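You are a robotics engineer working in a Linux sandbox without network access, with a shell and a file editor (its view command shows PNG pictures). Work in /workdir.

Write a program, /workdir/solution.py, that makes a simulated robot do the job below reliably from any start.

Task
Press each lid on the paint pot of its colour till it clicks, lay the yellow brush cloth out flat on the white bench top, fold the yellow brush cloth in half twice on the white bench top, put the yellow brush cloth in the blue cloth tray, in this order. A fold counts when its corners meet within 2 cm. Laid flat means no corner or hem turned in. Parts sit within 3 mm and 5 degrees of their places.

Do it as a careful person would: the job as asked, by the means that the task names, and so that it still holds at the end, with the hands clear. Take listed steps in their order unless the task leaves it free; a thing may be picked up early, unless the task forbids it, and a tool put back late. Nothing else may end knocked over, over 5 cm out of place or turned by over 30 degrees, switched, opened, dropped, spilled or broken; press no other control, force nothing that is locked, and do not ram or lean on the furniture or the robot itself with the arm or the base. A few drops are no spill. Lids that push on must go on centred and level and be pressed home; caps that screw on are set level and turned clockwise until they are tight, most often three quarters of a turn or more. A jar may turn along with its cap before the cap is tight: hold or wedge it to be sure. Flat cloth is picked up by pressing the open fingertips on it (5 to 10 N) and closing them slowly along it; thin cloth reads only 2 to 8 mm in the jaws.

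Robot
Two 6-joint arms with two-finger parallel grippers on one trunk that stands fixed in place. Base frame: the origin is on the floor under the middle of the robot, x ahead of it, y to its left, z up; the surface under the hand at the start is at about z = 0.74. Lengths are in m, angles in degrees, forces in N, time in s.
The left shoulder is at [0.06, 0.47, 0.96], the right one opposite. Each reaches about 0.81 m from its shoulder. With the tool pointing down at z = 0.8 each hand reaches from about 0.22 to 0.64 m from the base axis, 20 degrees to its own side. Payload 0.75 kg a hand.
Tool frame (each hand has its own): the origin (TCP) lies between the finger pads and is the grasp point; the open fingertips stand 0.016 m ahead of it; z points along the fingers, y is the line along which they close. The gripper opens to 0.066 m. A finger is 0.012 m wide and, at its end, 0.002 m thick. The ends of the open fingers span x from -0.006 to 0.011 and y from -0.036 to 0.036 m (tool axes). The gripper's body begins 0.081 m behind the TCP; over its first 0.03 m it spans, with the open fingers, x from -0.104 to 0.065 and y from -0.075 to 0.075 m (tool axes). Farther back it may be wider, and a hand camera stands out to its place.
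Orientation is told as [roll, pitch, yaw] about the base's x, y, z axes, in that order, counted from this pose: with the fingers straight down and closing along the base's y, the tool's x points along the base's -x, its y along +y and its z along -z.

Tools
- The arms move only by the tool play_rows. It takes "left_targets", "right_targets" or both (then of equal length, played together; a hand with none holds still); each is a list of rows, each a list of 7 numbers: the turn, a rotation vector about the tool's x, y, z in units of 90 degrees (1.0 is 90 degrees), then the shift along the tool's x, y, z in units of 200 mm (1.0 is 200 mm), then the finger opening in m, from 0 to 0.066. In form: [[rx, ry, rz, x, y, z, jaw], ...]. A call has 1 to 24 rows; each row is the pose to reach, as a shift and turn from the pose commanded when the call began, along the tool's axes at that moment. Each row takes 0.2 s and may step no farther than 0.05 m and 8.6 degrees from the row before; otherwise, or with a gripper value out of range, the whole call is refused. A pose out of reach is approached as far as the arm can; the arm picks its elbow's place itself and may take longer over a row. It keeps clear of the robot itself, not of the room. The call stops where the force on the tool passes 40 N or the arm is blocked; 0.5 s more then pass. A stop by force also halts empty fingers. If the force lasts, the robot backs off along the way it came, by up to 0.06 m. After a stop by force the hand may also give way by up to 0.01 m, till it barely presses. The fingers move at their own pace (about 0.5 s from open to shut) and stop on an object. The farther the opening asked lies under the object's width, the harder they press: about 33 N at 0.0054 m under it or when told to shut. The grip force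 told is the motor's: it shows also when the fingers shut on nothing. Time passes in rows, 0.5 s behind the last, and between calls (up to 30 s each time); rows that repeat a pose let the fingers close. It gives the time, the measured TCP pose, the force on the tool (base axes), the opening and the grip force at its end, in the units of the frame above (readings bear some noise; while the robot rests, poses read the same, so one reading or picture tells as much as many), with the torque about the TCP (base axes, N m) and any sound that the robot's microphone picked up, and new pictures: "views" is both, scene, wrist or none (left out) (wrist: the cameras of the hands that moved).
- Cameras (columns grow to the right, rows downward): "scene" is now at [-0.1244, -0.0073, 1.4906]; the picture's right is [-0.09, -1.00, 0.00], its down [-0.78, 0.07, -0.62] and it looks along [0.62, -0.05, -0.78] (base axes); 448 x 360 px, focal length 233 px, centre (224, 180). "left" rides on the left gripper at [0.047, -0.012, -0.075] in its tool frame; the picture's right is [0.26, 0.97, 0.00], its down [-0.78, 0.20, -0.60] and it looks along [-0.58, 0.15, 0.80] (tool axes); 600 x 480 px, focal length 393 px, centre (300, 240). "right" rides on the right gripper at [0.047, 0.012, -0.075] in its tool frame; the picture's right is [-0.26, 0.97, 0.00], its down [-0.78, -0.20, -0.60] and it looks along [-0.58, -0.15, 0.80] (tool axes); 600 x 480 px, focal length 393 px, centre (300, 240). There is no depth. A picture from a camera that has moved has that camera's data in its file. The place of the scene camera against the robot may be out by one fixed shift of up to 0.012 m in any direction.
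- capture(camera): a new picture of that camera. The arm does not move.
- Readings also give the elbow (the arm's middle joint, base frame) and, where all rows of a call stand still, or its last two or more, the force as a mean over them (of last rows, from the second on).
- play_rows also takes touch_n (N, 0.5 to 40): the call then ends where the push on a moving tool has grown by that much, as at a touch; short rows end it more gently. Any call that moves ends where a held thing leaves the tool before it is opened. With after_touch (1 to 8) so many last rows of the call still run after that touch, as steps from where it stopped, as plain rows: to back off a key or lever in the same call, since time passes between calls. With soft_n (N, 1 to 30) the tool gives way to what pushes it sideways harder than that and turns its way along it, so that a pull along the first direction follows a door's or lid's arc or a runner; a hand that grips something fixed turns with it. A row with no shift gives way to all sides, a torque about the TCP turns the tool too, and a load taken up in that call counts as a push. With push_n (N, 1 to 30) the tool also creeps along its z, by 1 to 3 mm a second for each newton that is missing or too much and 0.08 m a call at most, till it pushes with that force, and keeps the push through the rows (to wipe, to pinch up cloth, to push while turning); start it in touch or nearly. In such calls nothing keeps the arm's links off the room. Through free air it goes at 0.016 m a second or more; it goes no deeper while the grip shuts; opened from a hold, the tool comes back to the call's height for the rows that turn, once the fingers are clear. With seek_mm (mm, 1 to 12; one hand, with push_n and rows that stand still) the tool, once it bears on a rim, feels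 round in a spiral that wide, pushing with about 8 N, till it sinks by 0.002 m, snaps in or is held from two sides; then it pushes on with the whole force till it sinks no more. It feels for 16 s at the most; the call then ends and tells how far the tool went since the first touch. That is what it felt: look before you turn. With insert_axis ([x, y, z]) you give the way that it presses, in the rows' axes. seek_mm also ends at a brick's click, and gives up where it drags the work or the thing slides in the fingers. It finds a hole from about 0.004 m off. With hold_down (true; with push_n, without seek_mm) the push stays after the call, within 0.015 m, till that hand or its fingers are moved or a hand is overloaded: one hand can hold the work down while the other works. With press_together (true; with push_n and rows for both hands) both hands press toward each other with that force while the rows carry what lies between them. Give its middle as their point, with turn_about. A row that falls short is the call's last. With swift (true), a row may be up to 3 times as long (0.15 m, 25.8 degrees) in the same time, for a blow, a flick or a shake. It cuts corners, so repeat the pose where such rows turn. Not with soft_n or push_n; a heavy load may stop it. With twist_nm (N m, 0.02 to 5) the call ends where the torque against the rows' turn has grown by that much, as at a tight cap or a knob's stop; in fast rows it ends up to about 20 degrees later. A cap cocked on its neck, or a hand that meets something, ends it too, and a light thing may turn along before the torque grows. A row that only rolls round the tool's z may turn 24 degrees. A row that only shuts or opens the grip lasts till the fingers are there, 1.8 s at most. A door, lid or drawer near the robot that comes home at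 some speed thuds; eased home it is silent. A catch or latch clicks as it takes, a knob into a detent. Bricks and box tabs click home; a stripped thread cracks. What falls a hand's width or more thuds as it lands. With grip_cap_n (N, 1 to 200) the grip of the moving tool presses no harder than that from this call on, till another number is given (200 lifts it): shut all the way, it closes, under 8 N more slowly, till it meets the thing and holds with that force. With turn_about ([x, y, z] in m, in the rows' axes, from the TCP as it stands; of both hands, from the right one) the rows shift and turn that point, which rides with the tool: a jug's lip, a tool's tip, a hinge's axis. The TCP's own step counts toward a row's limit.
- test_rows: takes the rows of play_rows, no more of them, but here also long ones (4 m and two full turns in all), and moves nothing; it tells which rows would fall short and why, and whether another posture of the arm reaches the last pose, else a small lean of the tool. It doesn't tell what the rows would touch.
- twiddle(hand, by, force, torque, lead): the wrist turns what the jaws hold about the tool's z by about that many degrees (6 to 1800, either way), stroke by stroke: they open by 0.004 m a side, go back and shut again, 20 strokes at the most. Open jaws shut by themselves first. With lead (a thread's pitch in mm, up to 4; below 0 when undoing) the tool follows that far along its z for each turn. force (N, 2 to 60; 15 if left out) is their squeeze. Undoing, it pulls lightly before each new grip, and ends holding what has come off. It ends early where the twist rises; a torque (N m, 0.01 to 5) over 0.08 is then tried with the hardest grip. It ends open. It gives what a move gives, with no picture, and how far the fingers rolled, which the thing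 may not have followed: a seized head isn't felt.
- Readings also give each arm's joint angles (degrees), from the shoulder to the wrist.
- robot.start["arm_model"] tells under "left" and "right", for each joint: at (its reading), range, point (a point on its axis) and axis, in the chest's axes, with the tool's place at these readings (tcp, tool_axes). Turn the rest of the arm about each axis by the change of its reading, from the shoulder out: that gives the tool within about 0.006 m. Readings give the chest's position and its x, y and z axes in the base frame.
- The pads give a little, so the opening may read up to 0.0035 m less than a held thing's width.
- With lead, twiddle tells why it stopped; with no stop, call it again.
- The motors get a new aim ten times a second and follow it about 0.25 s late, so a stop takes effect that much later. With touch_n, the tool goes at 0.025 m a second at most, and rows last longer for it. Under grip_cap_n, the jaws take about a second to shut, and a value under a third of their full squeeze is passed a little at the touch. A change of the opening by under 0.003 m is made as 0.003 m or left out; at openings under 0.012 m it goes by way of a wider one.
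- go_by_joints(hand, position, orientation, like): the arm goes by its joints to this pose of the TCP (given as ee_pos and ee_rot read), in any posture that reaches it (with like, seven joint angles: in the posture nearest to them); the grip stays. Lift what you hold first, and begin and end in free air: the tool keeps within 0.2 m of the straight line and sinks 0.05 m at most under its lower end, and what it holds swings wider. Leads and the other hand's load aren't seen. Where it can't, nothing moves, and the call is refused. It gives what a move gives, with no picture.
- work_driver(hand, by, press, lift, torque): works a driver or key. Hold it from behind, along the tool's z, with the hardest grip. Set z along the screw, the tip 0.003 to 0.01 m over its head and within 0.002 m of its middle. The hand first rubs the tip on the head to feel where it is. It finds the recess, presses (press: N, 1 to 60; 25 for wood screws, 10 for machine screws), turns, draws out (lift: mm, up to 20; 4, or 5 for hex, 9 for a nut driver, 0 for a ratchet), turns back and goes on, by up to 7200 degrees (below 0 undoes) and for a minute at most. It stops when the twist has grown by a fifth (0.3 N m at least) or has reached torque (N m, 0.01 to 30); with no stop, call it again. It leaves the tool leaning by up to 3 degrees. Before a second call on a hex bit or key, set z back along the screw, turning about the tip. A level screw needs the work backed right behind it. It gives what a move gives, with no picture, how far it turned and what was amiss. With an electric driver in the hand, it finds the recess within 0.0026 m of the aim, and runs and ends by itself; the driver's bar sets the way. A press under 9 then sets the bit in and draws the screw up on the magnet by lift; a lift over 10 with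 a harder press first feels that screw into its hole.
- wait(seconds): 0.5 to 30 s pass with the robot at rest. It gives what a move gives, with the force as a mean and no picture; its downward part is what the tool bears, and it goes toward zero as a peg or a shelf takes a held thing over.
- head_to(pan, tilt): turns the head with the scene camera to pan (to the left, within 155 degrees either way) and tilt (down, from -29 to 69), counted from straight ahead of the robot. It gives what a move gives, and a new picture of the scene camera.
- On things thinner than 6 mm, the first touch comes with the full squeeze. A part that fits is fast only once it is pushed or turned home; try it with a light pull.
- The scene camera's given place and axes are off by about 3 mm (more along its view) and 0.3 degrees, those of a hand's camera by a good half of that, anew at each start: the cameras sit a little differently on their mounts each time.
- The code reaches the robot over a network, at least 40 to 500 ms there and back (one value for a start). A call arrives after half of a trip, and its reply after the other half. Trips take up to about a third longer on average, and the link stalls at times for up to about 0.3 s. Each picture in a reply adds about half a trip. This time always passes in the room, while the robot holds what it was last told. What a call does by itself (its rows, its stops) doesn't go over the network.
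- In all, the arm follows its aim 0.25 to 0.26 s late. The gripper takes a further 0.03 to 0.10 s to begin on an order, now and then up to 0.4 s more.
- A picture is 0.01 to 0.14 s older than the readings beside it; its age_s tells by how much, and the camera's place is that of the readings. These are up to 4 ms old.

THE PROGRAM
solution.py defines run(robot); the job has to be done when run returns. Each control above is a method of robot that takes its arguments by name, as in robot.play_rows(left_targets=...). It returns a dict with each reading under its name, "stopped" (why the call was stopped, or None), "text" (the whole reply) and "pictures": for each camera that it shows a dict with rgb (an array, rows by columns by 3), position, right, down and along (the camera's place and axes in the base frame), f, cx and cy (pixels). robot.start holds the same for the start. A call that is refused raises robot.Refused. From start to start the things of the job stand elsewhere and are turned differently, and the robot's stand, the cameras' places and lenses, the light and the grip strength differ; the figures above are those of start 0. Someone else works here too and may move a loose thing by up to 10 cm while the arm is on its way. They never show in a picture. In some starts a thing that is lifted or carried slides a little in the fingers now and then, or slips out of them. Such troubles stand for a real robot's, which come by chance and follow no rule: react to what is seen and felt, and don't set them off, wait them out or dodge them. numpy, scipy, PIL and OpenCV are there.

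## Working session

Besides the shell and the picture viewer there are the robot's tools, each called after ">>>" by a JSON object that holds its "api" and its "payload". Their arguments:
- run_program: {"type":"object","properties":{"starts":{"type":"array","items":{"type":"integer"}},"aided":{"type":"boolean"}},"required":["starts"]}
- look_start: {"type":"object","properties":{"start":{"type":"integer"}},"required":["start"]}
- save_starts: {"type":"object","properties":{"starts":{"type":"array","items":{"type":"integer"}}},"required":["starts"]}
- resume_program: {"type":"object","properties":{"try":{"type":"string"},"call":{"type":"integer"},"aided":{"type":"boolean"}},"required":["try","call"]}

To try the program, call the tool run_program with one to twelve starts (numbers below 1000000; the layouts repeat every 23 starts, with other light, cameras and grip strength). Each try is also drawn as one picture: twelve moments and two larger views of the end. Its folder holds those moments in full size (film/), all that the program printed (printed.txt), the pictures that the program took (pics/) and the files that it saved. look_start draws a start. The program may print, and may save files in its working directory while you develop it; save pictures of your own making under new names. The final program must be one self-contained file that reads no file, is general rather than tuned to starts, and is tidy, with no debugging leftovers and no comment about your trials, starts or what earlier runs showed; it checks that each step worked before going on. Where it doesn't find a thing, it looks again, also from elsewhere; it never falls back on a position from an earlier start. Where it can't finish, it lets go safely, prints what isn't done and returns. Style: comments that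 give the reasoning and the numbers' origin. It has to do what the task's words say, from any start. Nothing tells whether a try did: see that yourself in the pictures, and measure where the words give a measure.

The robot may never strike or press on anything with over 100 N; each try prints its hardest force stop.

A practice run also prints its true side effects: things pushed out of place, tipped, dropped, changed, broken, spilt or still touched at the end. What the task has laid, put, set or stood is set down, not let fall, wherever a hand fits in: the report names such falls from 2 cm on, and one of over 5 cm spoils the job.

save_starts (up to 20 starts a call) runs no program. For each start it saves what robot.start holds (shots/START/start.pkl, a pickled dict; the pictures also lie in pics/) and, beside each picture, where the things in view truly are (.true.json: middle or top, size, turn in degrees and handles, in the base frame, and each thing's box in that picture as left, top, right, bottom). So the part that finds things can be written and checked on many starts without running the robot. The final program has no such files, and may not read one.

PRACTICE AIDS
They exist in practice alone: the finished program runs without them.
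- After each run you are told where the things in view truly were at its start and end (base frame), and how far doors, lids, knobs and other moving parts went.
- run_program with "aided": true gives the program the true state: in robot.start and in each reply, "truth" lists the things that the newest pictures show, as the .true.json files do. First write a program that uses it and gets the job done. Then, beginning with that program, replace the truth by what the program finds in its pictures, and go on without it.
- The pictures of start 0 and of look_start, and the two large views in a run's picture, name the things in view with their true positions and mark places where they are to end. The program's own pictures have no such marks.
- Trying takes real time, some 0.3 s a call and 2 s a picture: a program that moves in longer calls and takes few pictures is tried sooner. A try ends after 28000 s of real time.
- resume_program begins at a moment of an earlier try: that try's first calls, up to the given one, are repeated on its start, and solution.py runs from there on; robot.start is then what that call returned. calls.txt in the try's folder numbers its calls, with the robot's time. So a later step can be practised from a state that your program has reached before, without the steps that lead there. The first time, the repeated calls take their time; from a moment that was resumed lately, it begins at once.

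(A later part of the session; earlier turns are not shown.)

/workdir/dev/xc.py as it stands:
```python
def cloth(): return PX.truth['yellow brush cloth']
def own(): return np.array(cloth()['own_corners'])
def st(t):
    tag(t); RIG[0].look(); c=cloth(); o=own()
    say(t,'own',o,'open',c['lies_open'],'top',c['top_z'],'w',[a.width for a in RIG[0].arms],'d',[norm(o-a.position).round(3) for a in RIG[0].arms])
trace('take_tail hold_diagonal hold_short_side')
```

```bash
cd /workdir; ls; wc -l src/*.py dev/x17.py dev/xd.py dev/xc.py
```

```text
__pycache__
build.sh
dev
pics
runs
shots
solution.py
src
start0
  198 src/00_head.py
  355 src/10_arm.py
  131 src/20_calib.py
  193 src/30_round.py
  201 src/40_lids.py
   80 src/50_see.py
  132 src/55_hold.py
  158 src/60_unfold.py
  131 src/70_flat.py
   64 src/80_fold.py
   35 dev/x17.py
   41 dev/xd.py
    6 dev/xc.py
 1725 total
```

```bash
cd /workdir; cat src/00_head.py src/10_arm.py
```

```text
"""Lids on the paint pots; brush cloth spread, folded twice and put in its tray."""
import itertools
import re

import cv2
import numpy as np
from scipy import ndimage
from scipy.optimize import least_squares, linear_sum_assignment

BENCH_Z = 0.74    # height of the bench top, from the robot's description
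TIP = 0.016       # the fingertips stand this far ahead of the TCP
OPEN = 0.066      # widest opening of the jaws
UP = np.array([0.0, 0.0, 1.0])
FINGERS_DOWN = np.diag([-1.0, 1.0, -1.0])   # tool axes at roll = pitch = yaw = 0


class Setback(Exception):
    """An attempt at a step has failed; the message says why."""


# ---------------------------------------------------------------- geometry

def norm(v):
    return np.linalg.norm(v, axis=-1)


def unit(v):
    v = np.asarray(v, float)
    return v / np.maximum(norm(v), 1e-12)[..., None]


def turn(vector):
    """Rotation matrix of a rotation vector (radians)."""
    return cv2.Rodrigues(np.asarray(vector, float))[0]


def turn_vector(matrix):
    """Rotation vector of a matrix; unlike OpenCV's it is exact for tiny angles too."""
    skew = (matrix - matrix.T)[[2, 0, 1], [1, 2, 0]] / 2
    sine, cosine = norm(skew), (np.trace(matrix) - 1) / 2
    if cosine < -0.99:
        return cv2.Rodrigues(matrix)[0].ravel()
    return skew if sine < 1e-9 else skew * np.arctan2(sine, cosine) / sine


def heading(degrees):
    """Level unit vector at this angle from the base's x."""
    return np.array([np.cos(np.radians(degrees)), np.sin(np.radians(degrees)), 0.0])


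def bearing(v):
    return float(np.degrees(np.arctan2(v[1], v[0])))


def wrap(degrees, period=360):
    return (degrees + period / 2) % period - period / 2


def at_height(point, z):
    return np.array([point[0], point[1], z])


def tool_axes(yaw=0.0, tilt=0.0, toward=0.0):
    """Fingers down, closing across the bearing `yaw` (the way the hand's camera
    looks), then leaned by `tilt` so that they point out to the bearing `toward`."""
    return turn(np.radians(tilt) * heading(toward - 90)) @ turn(np.radians(yaw) * UP) @ FINGERS_DOWN


def lean_and_yaw(axes):
    """Split tool axes into the level rotation vector that leans the fingers, and the yaw."""
    across = np.cross(-UP, axes[:, 2])
    lean = unit(across) * np.arctan2(norm(across), -axes[2, 2])
    return lean, bearing(-(turn(-lean) @ axes)[:, 0])


def axes_from_reading(angles):
    roll, pitch, yaw = np.radians(angles)
    return turn([0, 0, yaw]) @ turn([0, pitch, 0]) @ turn([roll, 0, 0]) @ FINGERS_DOWN


def reading_from_axes(axes):
    m = axes @ FINGERS_DOWN
    return np.degrees([np.arctan2(m[2, 1], m[2, 2]), -np.arcsin(m[2, 0]), np.arctan2(m[1, 0], m[0, 0])])


def blur(image, sigma):
    return cv2.GaussianBlur(image, (0, 0), sigma)


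def disc(radius):
    size = 2 * int(round(radius)) + 1
    return cv2.getStructuringElement(cv2.MORPH_ELLIPSE, (size, size))


def grow(mask, radius):
    return cv2.dilate(mask.astype(np.uint8), disc(radius)) > 0


def shrink(mask, radius):
    return cv2.erode(mask.astype(np.uint8), disc(radius)) > 0


class Grid:
    """A plan of the bench: rows run along x, columns along y, `step` metres apart."""

    def __init__(self, x0, x1, y0, y1, step):
        self.origin, self.step = np.array([x0, y0]), step
        self.shape = (int((x1 - x0) / step), int((y1 - y0) / step))

    def cells(self, points):
        """(column, row) of points."""
        return ((np.asarray(points)[..., :2] - self.origin) / self.step)[..., ::-1]

    def points(self, cells, z=BENCH_Z):
        xy = np.asarray(cells, float)[..., ::-1] * self.step + self.origin
        return np.concatenate([xy, np.full(xy.shape[:-1] + (1,), z)], -1)

    def everywhere(self, z=BENCH_Z):
        return self.points(np.indices(self.shape)[::-1].transpose(1, 2, 0), z)

    def read(self, image, points, outside=0.0):
        cells = self.cells(points)
        return ndimage.map_coordinates(np.asarray(image, np.float32), [cells[..., 1], cells[..., 0]],
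                                       order=1, cval=outside)


def once(method):
    """Keep what a method without arguments returns."""
    def kept(self):
        known = self.__dict__.setdefault("known", {})
        if method not in known:
            known[method] = method(self)
        return known[method]
    return kept


class Picture:
    """A picture with its camera's place and axes (right, down, along) in the base frame."""

    def __init__(self, data, arm=None):
        self.rgb = np.asarray(data["rgb"])
        self.focal = data["f"]
        self.centre = np.array([data["cx"], data["cy"]]) - 0.5
        self.told = (np.array(data["position"], float), np.array([data["right"], data["down"], data["along"]]).T)
        self.position, self.axes = self.told
        self.arm = arm
        if arm is not None:
            self.joints, self.width = arm.q.copy(), arm.width
            self.correct(arm.error)

    def correct(self, error):
        """Move a hand camera from where it was read to where it is, given the arm's errors."""
        read_tcp, read_axes = self.arm.forward(self.joints)
        self.tip, self.tool = self.arm.true_pose(self.joints, error)
        self.position = self.tip + self.tool @ (read_axes.T @ (self.told[0] - read_tcp) + error[11:14] - TIP * UP)
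        self.axes = self.tool @ turn(error[14:17]) @ read_axes.T @ self.told[1]

    def pixels(self, points):
        local = (points - self.position) @ self.axes
        return local[..., :2] / np.maximum(local[..., 2:], 1e-3) * self.focal + self.centre

    def rays(self, pixels):
        flat = (np.asarray(pixels, float) - self.centre) / self.focal
        return np.concatenate([flat, np.ones(flat.shape[:-1] + (1,))], -1) @ self.axes.T

    def on_level(self, pixels, z=BENCH_Z):
        """Where the rays through these pixels meet the height z."""
        rays = self.rays(pixels)
        return self.position + rays * (z - self.position[2]) / np.minimum(rays[..., 2:], -1e-3)

    def from_above(self, image, grid, z=BENCH_Z):
        """`image` (of this picture's size) as a plan of the level z; 0 where it shows nothing."""
        pixels = self.pixels(grid.everywhere(z)).astype(np.float32)
        return cv2.remap(np.asarray(image, np.float32), pixels.clip(-9, 9999), None, cv2.INTER_LINEAR)

    @once
    def smooth(self):
        return blur(self.rgb.astype(np.float32), 0.7)

    @once
    def hidden(self):
        """1 where the hand's own fingers are in the way."""
        return np.zeros(self.rgb.shape[:2], np.float32) if self.arm is None else self.arm.fingers.astype(np.float32)

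    @once
    def balanced(self):
        """Colours as shares of the bench's white, which takes out exposure and colour cast.
        The bench fills the brightest part of every picture that is used."""
        image = self.rgb.astype(np.float32)
        least = blur(image, 1.5).min(2)
        low, high = np.percentile(least, [80, 97])
        return image / image[(least >= low) & (least <= high)].mean(0).clip(1)

    def tinted(self):
        """Colours freed of the camera's cast alone; this also serves where no bench is in view."""
        if self.arm is None:
            return self.balanced()
        return self.rgb.astype(np.float32) / self.arm.white


# ---------------------------------------------------------------- the arms

JOINTS = [0, 1, 3, 4, 5, 6]   # of the seven that are listed, the third doesn't move
UPPER_ARM, FOREARM, HAND = 0.306, 0.3, 0.2   # lengths from arm_model; the hand's is wrist to TCP
# Corners of the gripper's body from the fingertips, in tool axes, as described.
BODY = np.array([[x, y, -0.081 - TIP] for x in (-0.104, 0.065) for y in (-0.075, 0.075)])
# The hand as balls (x, y, z from the fingertips in tool axes, radius), taken from pictures of it:
# fingers, their rail, the camera, the box opposite, and the wrist.
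BALLS = np.array([[0, 0, -0.035, 0.028], [0.003, 0, -0.07, 0.04], [0, -0.055, -0.105, 0.028], [0, 0.055, -0.105, 0.028],
                  [0.052, 0, -0.1, 0.018], [-0.085, 0, -0.135, 0.033], [-0.01, 0, -0.13, 0.04], [0, 0, -0.18, 0.035],
                  [0, 0, -0.225, 0.04]])
ROBOT_FRONT, ROBOT_FRONT_TOP = 0.185, 0.94   # test_rows keeps those corners ahead of this x, up to this z
# How the soft joints answer, measured as command minus reading on the resting arm:
STIFFNESS = np.array([43.0, 265.0, 227.0, 10.0, 37.0, 10.4])   # N m per radian
FRICTION = np.radians([0.24, 0.65, 0.44, 0.0, 0.08, 0.3])      # lag behind the last movement
SAG = np.radians([0.0, 2.36, 1.7, 0.0, 6.0, 0.0])              # per metre of the hand's lever
# Spread of the errors in the readings: six joint zeros, shift (3) and lean (2) of the
# arm's foot, shift (3) and turn (3) of the camera on its mount. They follow the
# description: tool 2 to 6 degrees and some mm off, cameras about 2 mm and 0.2 degrees.
ERROR_SPREAD = np.r_[np.radians([1.5, 0.7, 0.9, 4, 3, 4]), 0.005, 0.005, 0.003, np.radians([0.3, 0.3]),
                     [0.0015] * 3, np.radians([0.2] * 3)]


def balls(position, axes):
    return position + BALLS[:, :3] @ axes.T


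def gap(first, second):
    """The room between two hands at these poses."""
    return (norm(balls(*first)[:, None] - balls(*second)) - BALLS[:, 3] - BALLS[:, 3:]).min()


class Arm:
    """One arm's kinematics and state. Joint vectors are motor readings in radians;
    poses are true ones, of the point between the fingertips, unless they come from forward()."""

    def __init__(self, side, start):
        model, chest = start["arm_model"][side], np.array(start["chest position"])
        self.side = side
        self.sign = 1 if side == "left" else -1
        self.at = np.radians(model["at"])[JOINTS]
        self.limits = np.radians(model["range"])[JOINTS]
        self.joint_axes = unit(np.array(model["axis"])[JOINTS])
        self.joint_points = np.array(model["point"])[JOINTS] + chest
        self.tcp = np.array(model["tcp"]) + chest
        self.tool = turn(turn_vector(np.array(model["tool_axes"]).T @ FINGERS_DOWN)) @ FINGERS_DOWN
        self.shoulder = self.joint_points[1]
        self.error = np.zeros(len(ERROR_SPREAD))
        self.read(start)
        self.aim = self.q.copy()             # joints that the arm is meant to stand at
        self.command = self.forward(self.q)  # the pose that the next rows count from
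        self.jaw = OPEN                      # opening asked for
        self.push = np.zeros(3)              # force that the tool is meant to press with
        self.white = self.fingers = None     # its camera's white, and the pixels of the open fingers

    def chain(self, q):
        """Each joint's axis and point, and the tool's pose, at joint angles q."""
        rotation, shift, axes, points = np.eye(3), np.zeros(3), [], []
        for axis, point, angle in zip(self.joint_axes, self.joint_points, q - self.at):
            axes.append(rotation @ axis)
            points.append(rotation @ point + shift)
            step = turn(axes[-1] * angle)
            rotation, shift = step @ rotation, step @ (shift - points[-1]) + points[-1]
        return np.array(axes), np.array(points), rotation @ self.tcp + shift, rotation @ self.tool

    def forward(self, q):
        return self.chain(q)[2:]

    def inverse(self, position, axes, q):
        """Joints near q that give this pose (Newton's method), or None."""
        for _ in range(25):
            joint_axes, points, tcp, tool = self.chain(q)
            miss = np.r_[position - tcp, turn_vector(axes @ tool.T)]
            if norm(miss) < 1e-5:
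                return q
            jacobian = np.hstack([np.cross(joint_axes, tcp - points), joint_axes]).T
            step = np.linalg.solve(jacobian.T @ jacobian + 1e-7 * np.eye(6), jacobian.T @ miss)
            q = q + step * min(1.0, 0.6 / max(abs(step)))
        return None

    def true_pose(self, q, error=None):
        error = self.error if error is None else error
        position, axes = self.forward(q + error[:6])
        lean = turn([error[9], error[10], 0])
        return self.shoulder + error[6:9] + lean @ (position + TIP * axes[:, 2] - self.shoulder), lean @ axes

    def joints_for(self, position, axes, near=None):
        """Readings at which the tool truly has this pose, or None if it is out of reach."""
        lean = turn([self.error[9], self.error[10], 0])
        position = self.shoulder + lean.T @ (position - self.shoulder - self.error[6:9])
        axes = lean.T @ axes
        position = position - TIP * axes[:, 2]
        wrist = position - HAND * axes[:, 2] - self.shoulder
        if norm(wrist) > UPPER_ARM + FOREARM - 0.004:
            return None
        if near is None:
            way = self.sign * bearing(wrist)
            near = np.radians([-way, 20, 80, 0, 70, wrap(self.sign * bearing(axes[:, 1]) - self.sign * 90 - way)])
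        q = self.inverse(position, axes, near + self.error[:6])
        if q is None:
            return None
        q = q - self.error[:6]
        room = np.radians(2)   # left for the sag and friction allowances
        return q if np.all((q > self.limits[:, 0] + room) & (q < self.limits[:, 1] - room)) else None

    def reaches(self, position, fingers):
        """Whether the tips can be at `position` with the fingers along these directions, short of a
        straight elbow, with the upper arm within 77 degrees of upright (its stop is at 81) and the
        wrist bent by less than 115 (its stop is at 126)."""
        wrist = position - (HAND + TIP) * fingers - self.shoulder - self.error[6:9]
        span = norm(wrist)
        bend = np.arccos(np.clip((UPPER_ARM ** 2 + span ** 2 - FOREARM ** 2) / (2 * UPPER_ARM * span), -1, 1))
        slope = np.arctan2(norm(wrist[..., :2]), wrist[..., 2])
        along = (unit(wrist[..., :2]) * fingers[..., :2]).sum(-1) * np.sin(slope + bend) + fingers[..., 2] * np.cos(slope + bend)
        return (span < 0.595) & (slope - bend < np.radians(77)) & (along > np.cos(np.radians(115)))

    def can(self, position, axes):
        """Whether the hand can take this pose, with its body clear of the robot's own, the wrist's
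        roll short of its stops, and the wrist bent: rows can't lead through a straight one."""
        body = position + BODY @ axes.T
        clear = np.all((body[:, 0] > ROBOT_FRONT) | (body[:, 2] > ROBOT_FRONT_TOP))
        rolled = abs(wrap(lean_and_yaw(axes)[1] - self.outward(position)))
        if not (clear and rolled < 150 and self.reaches(position, axes[:, 2])):
            return False
        q = self.joints_for(position, axes)
        return q is not None and q[4] > np.radians(14)

    def leaned_to_reach(self, position, axes):
        """`axes` leaned outward by the least that brings `position` within reach, or None."""
        pivot, fingers = heading(self.outward(position) - 90), axes[:, 2]
        angles = np.radians(np.arange(0, 90, 0.5))[:, None]
        leaned = (fingers * np.cos(angles) + np.cross(pivot, fingers) * np.sin(angles)
                  + pivot * (pivot @ fingers) * (1 - np.cos(angles)))
        fine = self.reaches(position, leaned)
        return turn(pivot * angles[fine.argmax()]) @ axes if fine.any() else None

    def command_for(self, q, moving=0.0, push=np.zeros(3)):
        """The pose to ask for so that the soft joints end up at q, pressing with `push`."""
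        axes, points, tcp, tool = self.chain(q)
        weight = np.cross(tcp - 0.14 * tool[:, 2] - points, -UP)
        pressing = np.cross(tcp + TIP * tool[:, 2] - points, push)
        return self.forward(q - SAG * (axes * weight).sum(1) + FRICTION * moving
                            + (axes * pressing).sum(1) / STIFFNESS)

    def as_numbers(self, position, axes, jaw, push, before=None):
        """Position (3), lean (3), yaw, jaw and push (3) in one vector that can be interpolated.
        The yaw is kept within half a turn of the arm's own bearing, as the wrist's roll is."""
        numbers = np.zeros(11) if before is None else before.copy()
        for part, value in ((slice(0, 3), position), (7, jaw), (slice(8, 11), push)):
            if value is not None:
                numbers[part] = value
        if axes is not None:
            numbers[3:6], yaw = lean_and_yaw(axes)
            numbers[6] = np.radians(self.outward(numbers) + wrap(yaw - self.outward(numbers)))
        return numbers

    def read(self, reply):
        key = self.side + "_"
        # The pose is told more finely than the joints are.
        told = np.radians(reply[key + "joint angles"])[JOINTS]
        fine = self.inverse(np.array(reply[key + "ee_pos"]), axes_from_reading(reply[key + "ee_rot"]), told)
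        self.q = fine if fine is not None and max(abs(fine - told)) < 0.05 else told
        self.width = reply[key + "width"]
        self.force = np.array(reply.get(key + "mean force", reply[key + "force"]))

    @property
    def position(self):
        return self.true_pose(self.q)[0]

    @property
    def axes(self):
        return self.true_pose(self.q)[1]

    @property
    def aimed(self):
        return self.true_pose(self.aim)

    def outward(self, point):
        """Bearing of a point as seen from the shoulder."""
        return bearing(np.asarray(point)[:2] - self.shoulder[:2])


class Way:
    """A waypoint; what is left out stays as it was."""

    def __init__(self, position=None, axes=None, jaw=None, push=None):
        self.position, self.axes, self.jaw, self.push = position, axes, jaw, push


class Rig:
    """The robot, moved and read in true base coordinates."""

    def __init__(self, robot):
        self.robot = robot
        self.left, self.right = self.arms = [Arm(side, robot.start) for side in ("left", "right")]
        self.reply = robot.start
        self.heard = ""

    def other(self, arm):
        return self.right if arm is self.left else self.left

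    def take(self, reply):
        self.reply = reply
        self.heard += str(reply.get("heard", ""))
        for arm in self.arms:
            arm.read(reply)
        return reply

    def wait(self, seconds=0.5):
        self.take(self.robot.wait(seconds=seconds))

    def look(self, arm=None):
        """A picture from this arm's camera, or from the scene camera."""
        name = arm.side if arm else "scene"
        return Picture(self.robot.capture(camera=name)["pictures"][name], arm)

    def swing(self, arm, position, axes):
        """Go by the joints, through free air. This also tells exactly what is commanded."""
        position = np.asarray(position, float)
        axes = arm.leaned_to_reach(position, axes)
        q = None if axes is None else arm.joints_for(position, axes)
        if q is None:
            raise Setback("a pose is out of reach")
        self.swing_to(arm, q, 2)

    def keep_apart(self, paths):
        """The robot lets its hands run into each other, so their paths ({arm: joints}) are checked here."""
        steps = max(map(len, paths.values()))
        poses = [[arm.aimed] + [arm.true_pose(q) for q in paths[arm]] if arm in paths else [arm.aimed] * (steps + 1)
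                 for arm in self.arms]
        gaps = [gap(*pair) for pair in zip(*poses)]
        if min(gaps) < min(0.004, gaps[0] - 0.002):
            raise Setback("the hands would touch each other")

    def swing_to(self, arm, q, halvings):
        self.keep_apart({arm: np.linspace(arm.aim, q, 20)})
        command = arm.command_for(q)
        like = np.zeros(7)
        like[JOINTS] = np.degrees(q)
        try:
            self.take(self.robot.go_by_joints(hand=arm.side, position=command[0].tolist(),
                                              orientation=reading_from_axes(command[1]).tolist(), like=like.tolist()))
        except self.robot.Refused as refusal:
            if not halvings:
                raise Setback(str(refusal)) from refusal
            # A wide arc is refused for straying from the straight line; its halves stray less.
            self.swing_to(arm, (arm.aim + q) / 2, halvings - 1)
            self.swing_to(arm, q, halvings - 1)
        arm.aim, arm.command, arm.push = q, command, np.zeros(3)

    def move(self, ways, speed=0.15, **options):
        """Lead one or both arms ({arm: [Way, ...]}) along straight lines, in step with each
        other; a hand leans outward where it must to reach."""
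        rows = {arm: [] for arm in ways}
        joints = {arm: arm.aim for arm in ways}
        moving = {arm: np.zeros(6) for arm in ways}
        state = {arm: arm.as_numbers(*arm.aimed, arm.jaw, arm.push) for arm in ways}
        for leg in zip(*ways.values()):
            goal = {arm: arm.as_numbers(way.position, way.axes, way.jaw, way.push, state[arm])
                    for arm, way in zip(ways, leg)}
            change = np.abs([goal[arm] - state[arm] for arm in ways])
            # A row lasts 0.2 s. It turns by 6 degrees and adds 3 N at most; in slow moves the
            # jaws go 6 mm a row.
            count = int(np.ceil(max(norm(change[:, :3]).max() / (0.2 * speed), norm(change[:, 3:7]).max() / 0.105,
                                    change[:, 7].max() / 0.006 * (speed < 0.1), change[:, 8:].max() / 3, 0.5)))
            for arm in ways:
                for now in np.linspace(state[arm], goal[arm], count + 1)[1:]:
                    axes = arm.leaned_to_reach(now[:3], turn(now[3:6]) @ turn(now[6] * UP) @ FINGERS_DOWN)
                    q = None if axes is None else arm.joints_for(now[:3], axes, joints[arm])
                    if q is None:
                        raise Setback("a pose is out of reach")
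                    # Friction turns round within about 0.15 degrees of a joint's movement.
                    moving[arm] = np.clip(moving[arm] + (q - joints[arm]) / np.radians(0.15), -1, 1)
                    joints[arm] = q
                    rows[arm].append((arm.command_for(q, moving[arm], now[8:]), now[7], q, now[8:]))
            state = goal
        self.keep_apart({arm: [row[2] for row in played] for arm, played in rows.items()})
        # Let the arm catch up, then drop the friction allowance, or it would creep on.
        for arm, played in rows.items():
            _, jaw, q, push = played[-1]
            played += [played[-1], (arm.command_for(q, 0.0, push), jaw, q, push)]
        self.play(rows, **options)

    def play(self, rows, **options):
        """Play rows of (commanded pose, jaw, aimed joints, push), 24 to a call."""
        while any(rows.values()):
            rows = self.within_limits(rows, 3 if options.get("swift") else 1)
            targets = {}
            for arm, played in rows.items():
                origin, frame = arm.command
                targets[arm.side + "_targets"] = [
                    [*(turn_vector(frame.T @ axes) / (np.pi / 2)).tolist(),
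                     *(frame.T @ (position - origin) / 0.2).tolist(), float(np.clip(jaw, 0, OPEN))]
                    for (position, axes), jaw, _, _ in played[:24]]
            reply = self.take(self.robot.play_rows(**targets, **options))
            # A call also ends when the fingers lose touch with something. That is no reason to
            # stay there; what they hold is told by their opening afterwards.
            lost = re.search(r"row (\d+).*left the tool", reply["stopped"] or "")
            done = int(lost[1]) if lost else 24
            for arm, played in rows.items():
                arm.command, arm.jaw, arm.aim, arm.push = played[:done][-1]
                if reply["stopped"]:
                    arm.command = arm.forward(arm.q)
            if not lost and (reply["stopped"] or "out of reach" in reply["text"]):
                for arm in rows:
                    arm.aim, arm.command, arm.push = arm.q.copy(), arm.forward(arm.q), np.zeros(3)
                raise Setback(reply["stopped"] or "an arm couldn't follow its path")
            rows = {arm: played[min(done, len(played) - bool(lost)):] for arm, played in rows.items()}

    @staticmethod
    def within_limits(rows, factor):
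        """Split rows that would step farther than the 0.05 m and 8.6 degrees allowed."""
        out = {arm: [] for arm in rows}
        before = {arm: arm.command for arm in rows}
        for step in zip(*rows.values()):
            change = {arm: (row[0][0] - before[arm][0], turn_vector(before[arm][1].T @ row[0][1]))
                      for arm, row in zip(rows, step)}
            count = int(max(max(norm(shift) / 0.049, np.degrees(norm(twist)) / 8.4)
                            for shift, twist in change.values()) / factor) + 1
            for arm, row in zip(rows, step):
                (position, axes), (shift, twist) = before[arm], change[arm]
                out[arm] += [((position + shift * k / count, axes @ turn(twist * k / count)), *row[1:])
                             for k in range(1, count + 1)]
                before[arm] = row[0]
        return out

    def go(self, arm, position=None, axes=None, jaw=None, push=None, **options):
        self.move({arm: [Way(position, axes, jaw, push)]}, **options)

    def shift(self, arm, vector, **options):
        self.go(arm, arm.aimed[0] + np.asarray(vector), **options)

    def rise(self, arm, height, **options):
        if arm.aimed[0][2] < height - 0.001:
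            self.go(arm, at_height(arm.aimed[0], height), **options)

    def travel(self, arm, position, axes, height, jaw=None, speed=0.15):
        """Up to `height` at least, across, and down to `position`."""
        start = arm.aimed[0]
        self.move({arm: [Way(at_height(start, max(height, start[2]))),
                                Way(at_height(position, max(height, position[2])), axes, jaw), Way(position)]}, speed)

    def settle(self, *arms, within=0.001):
        """Nudge joints that friction has left short of their aim."""
        for _ in range(3):
            if all(norm(arm.position - arm.aimed[0]) < within for arm in arms):
                return
            rows = {}
            for arm in arms:
                moving = np.clip((arm.aim - arm.q) / np.radians(0.12), -1.15, 1.15)
                rows[arm] = [(arm.command_for(arm.aim, share * moving), arm.jaw, arm.aim, np.zeros(3))
                             for share in (1, 1, 1, 0)]
            self.play(rows)
```

```bash
cd /workdir; cat src/50_see.py src/55_hold.py src/60_unfold.py
```

```text
# ---------------------------------------------------------------- seeing the cloth and the room for it

PLAN = Grid(0.16, 0.86, -0.8, 0.6, 0.002)
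CLOTH_LEVEL = BENCH_Z + 0.002
CAMERA = np.array([0.047, 0.0, -0.075 - TIP])   # a hand camera from the fingertips, in tool axes


def yellowness(colours):
    """0.5 to 0.6 on the cloth, 0.3 on its sheen, 0.1 to 0.27 on wood, 0 on the bench."""
    return (colours[..., :2].min(-1) - colours[..., 2]) / (colours.max(-1) + 0.03)


def blueness(colours):
    return (colours[..., 2] - colours[..., 0]) / (colours.max(-1) + 0.08)


def largest(mask):
    labels, count = ndimage.label(mask)
    return labels == 1 + np.bincount(labels.ravel())[1:].argmax() if count else mask


def cloth_pixels(picture):
    """Where a picture shows cloth, and where the black robot hides what is behind.
    Red's lead over blue is 0.3 to 0.75 of it on the cloth, and about 0.2 on wood. Green lies
    0.66 to 1 of the way from blue to red on the cloth, 0.6 on wood and 0.5 on cork."""
    red, green, blue = blur(picture.tinted(), 1.0).transpose(2, 0, 1)
    hue = (green - blue) / np.maximum(red - blue, 0.01)
    cloth = (red - blue > 0.28 * (red + 0.05)) & (hue > 0.63) & (hue < 1.2) & (picture.hidden() < 0.5)
    cloth = shrink(grow(shrink(cloth, 1), 3), 2)
    dark = np.maximum(np.maximum(red, green), blue) < 0.2
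    return cloth, (picture.hidden() > 0.5) | (grow(shrink(dark, 3), 6) & ~cloth)


def cloth_plan(pictures, level=CLOTH_LEVEL):
    """On the plan: where all the pictures that see a place show cloth, and what they see."""
    cloth, seen = np.ones(PLAN.shape, bool), np.zeros(PLAN.shape, bool)
    for picture in pictures:
        yellow, hidden = cloth_pixels(picture)
        shows = picture.from_above(~hidden, PLAN, level) > 0.99
        cloth &= ~shows | (picture.from_above(yellow, PLAN, level) > 0.5)
        seen |= shows
    return cloth & seen, seen


def spots(mask):
    return PLAN.points(np.argwhere(mask)[:, ::-1])


def tip_of(points, direction):
    """The end of these points in a direction, and the way from there into the cloth."""
    reach = points @ direction
    tip = points[reach > reach.max() - 0.002].mean(0)
    return tip, unit(points[norm(points - tip) < 0.05].mean(0) - tip)


def vote(pictures, test, level, skip_cloth=True):
    """On the plan at this level, the share of the pictures in which test(colours) holds."""
    yes, seen = 0.0, 0.0
    for picture in pictures:
        cloth, hidden = cloth_pixels(picture)
        shows = picture.from_above(~hidden & ~grow(cloth, 4), PLAN, level) > 0.99
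        shows &= unit(PLAN.everywhere(level) - picture.position)[..., 2] < -0.45
        yes = yes + shows * picture.from_above(test(blur(picture.balanced(), 1.0)), PLAN, level)
        seen = seen + shows
    return yes / np.maximum(seen, 1)


def box_round(mask):
    """Corners (x, y, z) of the smallest rectangle round the largest patch; None if that is small."""
    patch = largest(grow(shrink(mask, 4), 4))
    if patch.sum() * PLAN.step ** 2 < 0.005:
        return None
    return PLAN.points(cv2.boxPoints(cv2.minAreaRect(np.argwhere(patch)[:, ::-1].astype(np.float32))))


def filled(corners):
    cells = np.round(PLAN.cells(corners)).astype(np.int32)
    return cv2.fillPoly(np.zeros(PLAN.shape, np.uint8), [cells], 1) > 0


# ---------------------------------------------------------------- handling cloth

LONG, SHORT = 0.415, 0.294   # the cloth's sides
OVER_ALL = 0.83             # fingertips at this height clear the pots and the heaped cloth
AHEAD, LEFT = heading(0), heading(90)


def facing(arm, point, lean=0.0, aside=0.0):
    """Tool axes with fingers and camera turned outward, toward `point`."""
    way = arm.outward(point) + aside
    return tool_axes(way, lean, way)


def side_on(arm, inward):
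    """Closing along x, so that the jaws lie in the plane of a cloth that hangs between the hands,
    with the fingers leaning toward the other hand."""
    return tool_axes(-90 * arm.sign, inward, -90 * arm.sign)


def on_bench(point, axes):
    """Fingertip position at which the lowest edge of the leaning fingertips touches `point`."""
    edge = np.interp(-axes[2, 0], [-0.1, 0.1], [-0.006, 0.011])
    return at_height(point, BENCH_Z + 0.001) - edge * axes[:, 0]


def grips(arm, point, yaws, leans=(0, 5, 10, -10, 15, -15, 20, -20, 25, 30, 35, 40, 45)):
    """The poses for pinching at `point`, the most upright first. The hand leans only about
    its closing line, so that both fingertips touch."""
    for lean, yaw in itertools.product(leans, yaws):
        axes = tool_axes(yaw, lean, yaw)
        if arm.can(on_bench(point, axes), axes):
            yield on_bench(point, axes), axes


def first(poses):
    for pose in poses:
        return pose
    raise Setback("the cloth is out of reach")


def grip_along(arm, point, closing, **options):
    """The pose that closes along this direction at `point`, with the camera looking outward."""
    outward = arm.outward(point)
    return first(grips(arm, point, [outward + wrap(bearing(closing) + 90 - outward, 180)], **options))


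def holding(arm):
    """Shut on nothing the jaws read 0; one layer reads 0.3 mm or more."""
    return arm.jaw == 0 and arm.width > 0.00015


def still_held(*arms):
    if not all(map(holding, arms)):
        raise Setback("the cloth isn't in the fingers")


def hover(rig, holds, jaw):
    """Bring the fingertips just over the poses {arm: (position, axes)}."""
    rig.move({arm: [Way(at_height(arm.aimed[0], max(arm.aimed[0][2], OVER_ALL))),
                    Way(at_height(position, OVER_ALL), axes, jaw), Way(position + 0.02 * UP)]
              for arm, (position, axes) in holds.items()})
    rig.settle(*holds)


SHUT = dict(step=0.006, ramp=2.0)


def shut(rig, ends, force):
    starts = {arm: arm.aimed[0] for arm in ends}
    shares = np.linspace(0, 1, int(round(OPEN / SHUT["step"])) + 1)[1:]
    rig.move({arm: [Way(starts[arm] + share * (ends[arm] - starts[arm]), jaw=OPEN * (1 - share),
                        push=-(force + SHUT["ramp"] * share) * UP) for share in shares] for arm in ends})


def pinch(rig, holds, slides=None, force=7.0):
    """Press the open fingertips on the cloth and shut them slowly. This cloth is too stiff to buckle
    over less than about 5 cm, so the jaws open fully. Meanwhile a hand may slide by half the opening,
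    so that one finger stands still and the cloth behind it stays as it lies."""
    hover(rig, holds, OPEN)
    rig.move({arm: [Way(position), Way(push=-force * UP)] for arm, (position, _) in holds.items()}, speed=0.04)
    ends = {arm: position + (slides[arm] * OPEN / 2 if slides else 0) for arm, (position, _) in holds.items()}
    shut(rig, ends, force)
    rig.move({arm: [Way(push=0 * UP), Way(ends[arm] + 0.015 * UP)] for arm in holds}, speed=0.05)


def stroke(arm, choices):
    """The first of these strokes (from, to) that a hand can make, as fingertip positions and axes."""
    return first((position, axes, on_bench(end, axes)) for start, end in choices
                 for position, axes in grips(arm, start, arm.outward((start + end) / 2) + np.array([0, 30, -30, 60, -60]))
                 if arm.can(on_bench(end, axes), axes))


def drag(rig, strokes, force=5.0):
    """Slide the cloth under shut fingertips, which grip it better than the bench does."""
    hover(rig, {arm: (start, axes) for arm, (start, axes, _) in strokes.items()}, 0.004)
    rig.move({arm: [Way(start), Way(push=-force * UP), Way(end), Way(push=0 * UP), Way(end + 0.02 * UP)]
              for arm, (start, _, end) in strokes.items()}, speed=0.06)


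def abreast(rig, apart, inward=15.0):
    """A stance: for each hand its place from the middle between them, and its axes."""
    return {arm: (arm.sign * apart / 2 * LEFT, side_on(arm, inward)) for arm in rig.arms}


def turned(stance, rotation):
    return {arm: (rotation @ offset, rotation @ axes) for arm, (offset, axes) in stance.items()}


def lead(rig, *stations, **options):
    """Lead the hands through stations of (middle, stance)."""
    rig.move({arm: [Way(np.array(middle) + stance[arm][0], stance[arm][1]) for middle, stance in stations]
              for arm in stations[0][1]}, **options)


def lay(rig, stance, start, end, length, level=BENCH_Z):
    """Lower a cloth that hangs by `length`, so that it lands at `start` and trails behind the hands.
    Their path bulges (a superellipse of power 1.4), which draws the part that has landed taut."""
    start, end = at_height(start, level), at_height(end, level)
    path = [(start + (end - start) * max(1 - share ** 1.4, 0) ** (1 / 1.4) + share * length * UP, stance)
            for share in (1 + 0.03 / length, 1, 0.95, 0.85, 0.7, 0.5, 0.3, 0.16)]
    lead(rig, path[0])
    rig.wait(1)
    still_held(*stance)
    lead(rig, *path[1:], speed=0.12)


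def lift_off(rig, *arms, jaw=0.03):
    """Open, and draw the fingers back along their own length."""
    rig.move({arm: [Way(jaw=jaw), Way(arm.aimed[0] - 0.05 * arm.aimed[1][:, 2])] for arm in arms}, speed=0.1)
    rig.move({arm: [Way(at_height(arm.aimed[0], max(arm.aimed[0][2], 0.88)), jaw=OPEN)] for arm in arms})


# ---------------------------------------------------------------- from a heap to the corners of a short side

TAIL_LEVEL = 0.89                      # a level hand at this height clears the pots
HANG = np.array([0.45, -0.03, 1.37])   # both hands reach under this, and the cloth hangs free


def pick_up(rig, outline):
    """Pinch the cloth where it is widest. Returns the arm that holds it."""
    point = outline.points[outline.depth[outline.mask].argmax()]
    arm = rig.left if point[1] > 0.05 else rig.right
    park(rig, rig.other(arm))
    pinch(rig, {arm: first(grips(arm, point, arm.outward(point) + np.array([0, 30, -30, 60, -60])))})
    still_held(arm)
    return arm


def lowest_ray(picture):
    """The ray to the lowest point of the hanging cloth, or None if that is hidden."""
    pixels = np.argwhere(largest(cloth_pixels(picture)[0]))[:, ::-1]
    if len(pixels) < 300:
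        return None
    rays = unit(picture.rays(pixels))
    lowest = rays[:, 2] < rays[:, 2].min() + 0.004
    u, v = pixels[lowest].mean(0).round().astype(int)
    if grow(np.pad(picture.hidden(), 1, constant_values=1), 5)[v + 1, u + 1]:
        return None
    return unit(rays[lowest].mean(0))


def tail_view(arm, tail, aside):
    """The pose from which the camera, under the fingers, is level with `tail`."""
    aside *= -arm.sign
    return tail - 0.19 * heading(arm.outward(tail) + aside), facing(arm, tail, 68, aside)


def sight_tail(rig, arm):
    """The line from this hand's camera to the cloth's lowest point, if that shows."""
    picture = rig.look(arm)
    ray = lowest_ray(picture)
    return [] if ray is None else [(picture.position, ray)]


def meeting_point(lines, top):
    """Where the lines of sight meet; if they don't tell, straight under `top`."""
    if not lines:
        raise Setback("the hanging cloth isn't seen")
    across = [np.eye(3) - np.outer(ray, ray) for _, ray in lines] + [0.002 * np.diag([1, 1, 0])]
    through = [origin for origin, _ in lines] + [top]
    return np.linalg.solve(sum(across), sum(a @ p for a, p in zip(across, through)))


def hang(rig, arm, height, twist=0.0):
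    position = at_height(HANG, height)
    rig.go(arm, position, facing(arm, position, 0, twist), speed=0.2)


def take_tail(rig, holder, deeper, twist):
    """With the other hand, grip the lowest point of the cloth that hangs from `holder`.
    Returns how far that is from the holder's fingertips."""
    arm = rig.other(holder)
    tail = meeting_point(sight_tail(rig, arm), holder.position)
    hang(rig, holder, min(HANG[2], holder.position[2] + TAIL_LEVEL - tail[2]), twist)
    tail[2] = TAIL_LEVEL
    lines = []
    for aside in (28, 0):
        rig.go(arm, *tail_view(arm, tail, aside))
        lines += sight_tail(rig, arm)
    tail = meeting_point(lines, holder.position)
    length = norm(tail - holder.position)
    if tail[2] < TAIL_LEVEL - 0.035:
        raise Setback("the cloth hangs too low")
    # Fingers that come from the side push the cloth away, so it is lowered in between them.
    way = heading(arm.outward(tail))
    under = tail - 0.022 * UP + 0.028 * way
    rig.move({arm: [Way(under - 0.12 * way, facing(arm, tail, 80), OPEN), Way(under)]})
    rig.shift(holder, -(0.044 + deeper) * UP, speed=0.1)
    rig.go(arm, jaw=0.0)
    return length


def hold_diagonal(rig, holder, lane):
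    """From a hold anywhere on the cloth to two opposite corners: the lowest point of a hanging
    cloth is a corner, and the lowest under a corner is the opposite one. Returns their distance."""
    rig.rise(holder, 1.0)
    hang(rig, holder, HANG[2] - 0.1)
    misses = 0
    for _ in range(10):
        still_held(holder)
        arm = rig.other(holder)
        view = tail_view(arm, at_height(HANG, TAIL_LEVEL + 0.025), 0)
        if misses:
            rig.go(arm, *view, OPEN)
        else:   # the wrist has to bend the other way, which it can only by its joints
            rig.swing(arm, *view)
            rig.wait()
        # A tip that has escaped the fingers once is offered to them turned, and deeper.
        length = take_tail(rig, holder, 0.008 * min(misses, 3), holder.sign * (0, 55, -45, 25)[misses % 4])
        if not holding(arm):
            misses += 1
            rig.go(arm, arm.aimed[0] - 0.1 * heading(arm.outward(HANG)), jaw=OPEN)
            rig.shift(holder, 0.05 * UP)
            continue
        # Side by side and up. Cloth that falls on the pots snags there, so it is let go of high up.
        places = {hand: np.array([HANG[0], lane + hand.sign * 0.105, 1.03]) for hand in rig.arms}
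        rig.move({arm: [Way(places[arm])], holder: [Way(places[holder] + 0.1 * UP, facing(holder, places[holder]))]}, 0.2)
        rig.swing(arm, places[arm] + 0.12 * UP, facing(arm, places[arm], 20))
        if length > LONG + 0.015:
            return length
        rig.move({hand: [Way(places[hand] + 0.3 * UP, facing(hand, places[hand]))] for hand in rig.arms}, 0.2)
        rig.go(holder, jaw=OPEN)
        rig.move({holder: [Way([0.36, 0.3 * holder.sign, 1.2], tool_axes())], arm: [Way(HANG, facing(arm, HANG))]})
        park(rig, holder)
        holder, misses = arm, 0
    raise Setback("no two opposite corners were found")


def shake(rig, middle, apart, give):
    slack, taut = (middle, abreast(rig, apart - give, 25)), (middle, abreast(rig, apart, 25))
    lead(rig, taut)
    lead(rig, slack, taut, slack, taut, speed=0.7, swift=True)


def flap_grip(arm, tip, inward):
    """The pose that closes along a corner's diagonal, the outer finger on its very tip."""
    point = tip + (OPEN / 2 + 0.004) * inward
    outward = arm.outward(point)
    yaw = outward + wrap(bearing(inward) + 90 - outward, 180)
    return first(grips(arm, point, yaw + np.array([0, 15, -15, 30, -30])))


def hold_short_side(rig, length, lane):
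    """From the diagonal to the two ends of a short side. The other two corners hang from the
    stretched diagonal as flaps; each shares a short side with the hand that is nearer to it."""
    shake(rig, [0.4, lane, 1.06], length + 0.02, 0.2)
    taut = abreast(rig, length + 0.01)
    lead(rig, ([0.28, lane, 1.01], taut), ([0.52, lane, 0.84], taut))
    still_held(*rig.arms)
    tip, inward = tip_of(spots(largest(cloth_plan([rig.look()])[0])), -AHEAD)
    arm = max(rig.arms, key=lambda arm: norm(arm.position - tip))
    keeper = rig.other(arm)
    # The corner that is let go of goes away from the flap, so as not to fall on it.
    rig.shift(arm, 0.06 * AHEAD - 0.06 * arm.sign * LEFT - 0.02 * UP)
    lift_off(rig, arm, jaw=OPEN)
    rig.go(keeper, axes=side_on(keeper, 35))
    for _ in range(3):
        position, axes = flap_grip(arm, tip, inward)
        rig.travel(arm, position - 0.15 * axes[:, 2] + 0.05 * axes[:, 0], axes, OVER_ALL, OPEN)
        points = spots(cloth_plan([rig.look(arm)])[0])
        points = points[norm(points - tip) < 0.08]
        if len(points) < 100:
            raise Setback("a corner isn't where it was")
        tip, inward = tip_of(points, -inward)
        pinch(rig, {arm: flap_grip(arm, tip, inward)})
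        if holding(arm):
            break
    still_held(*rig.arms)
```

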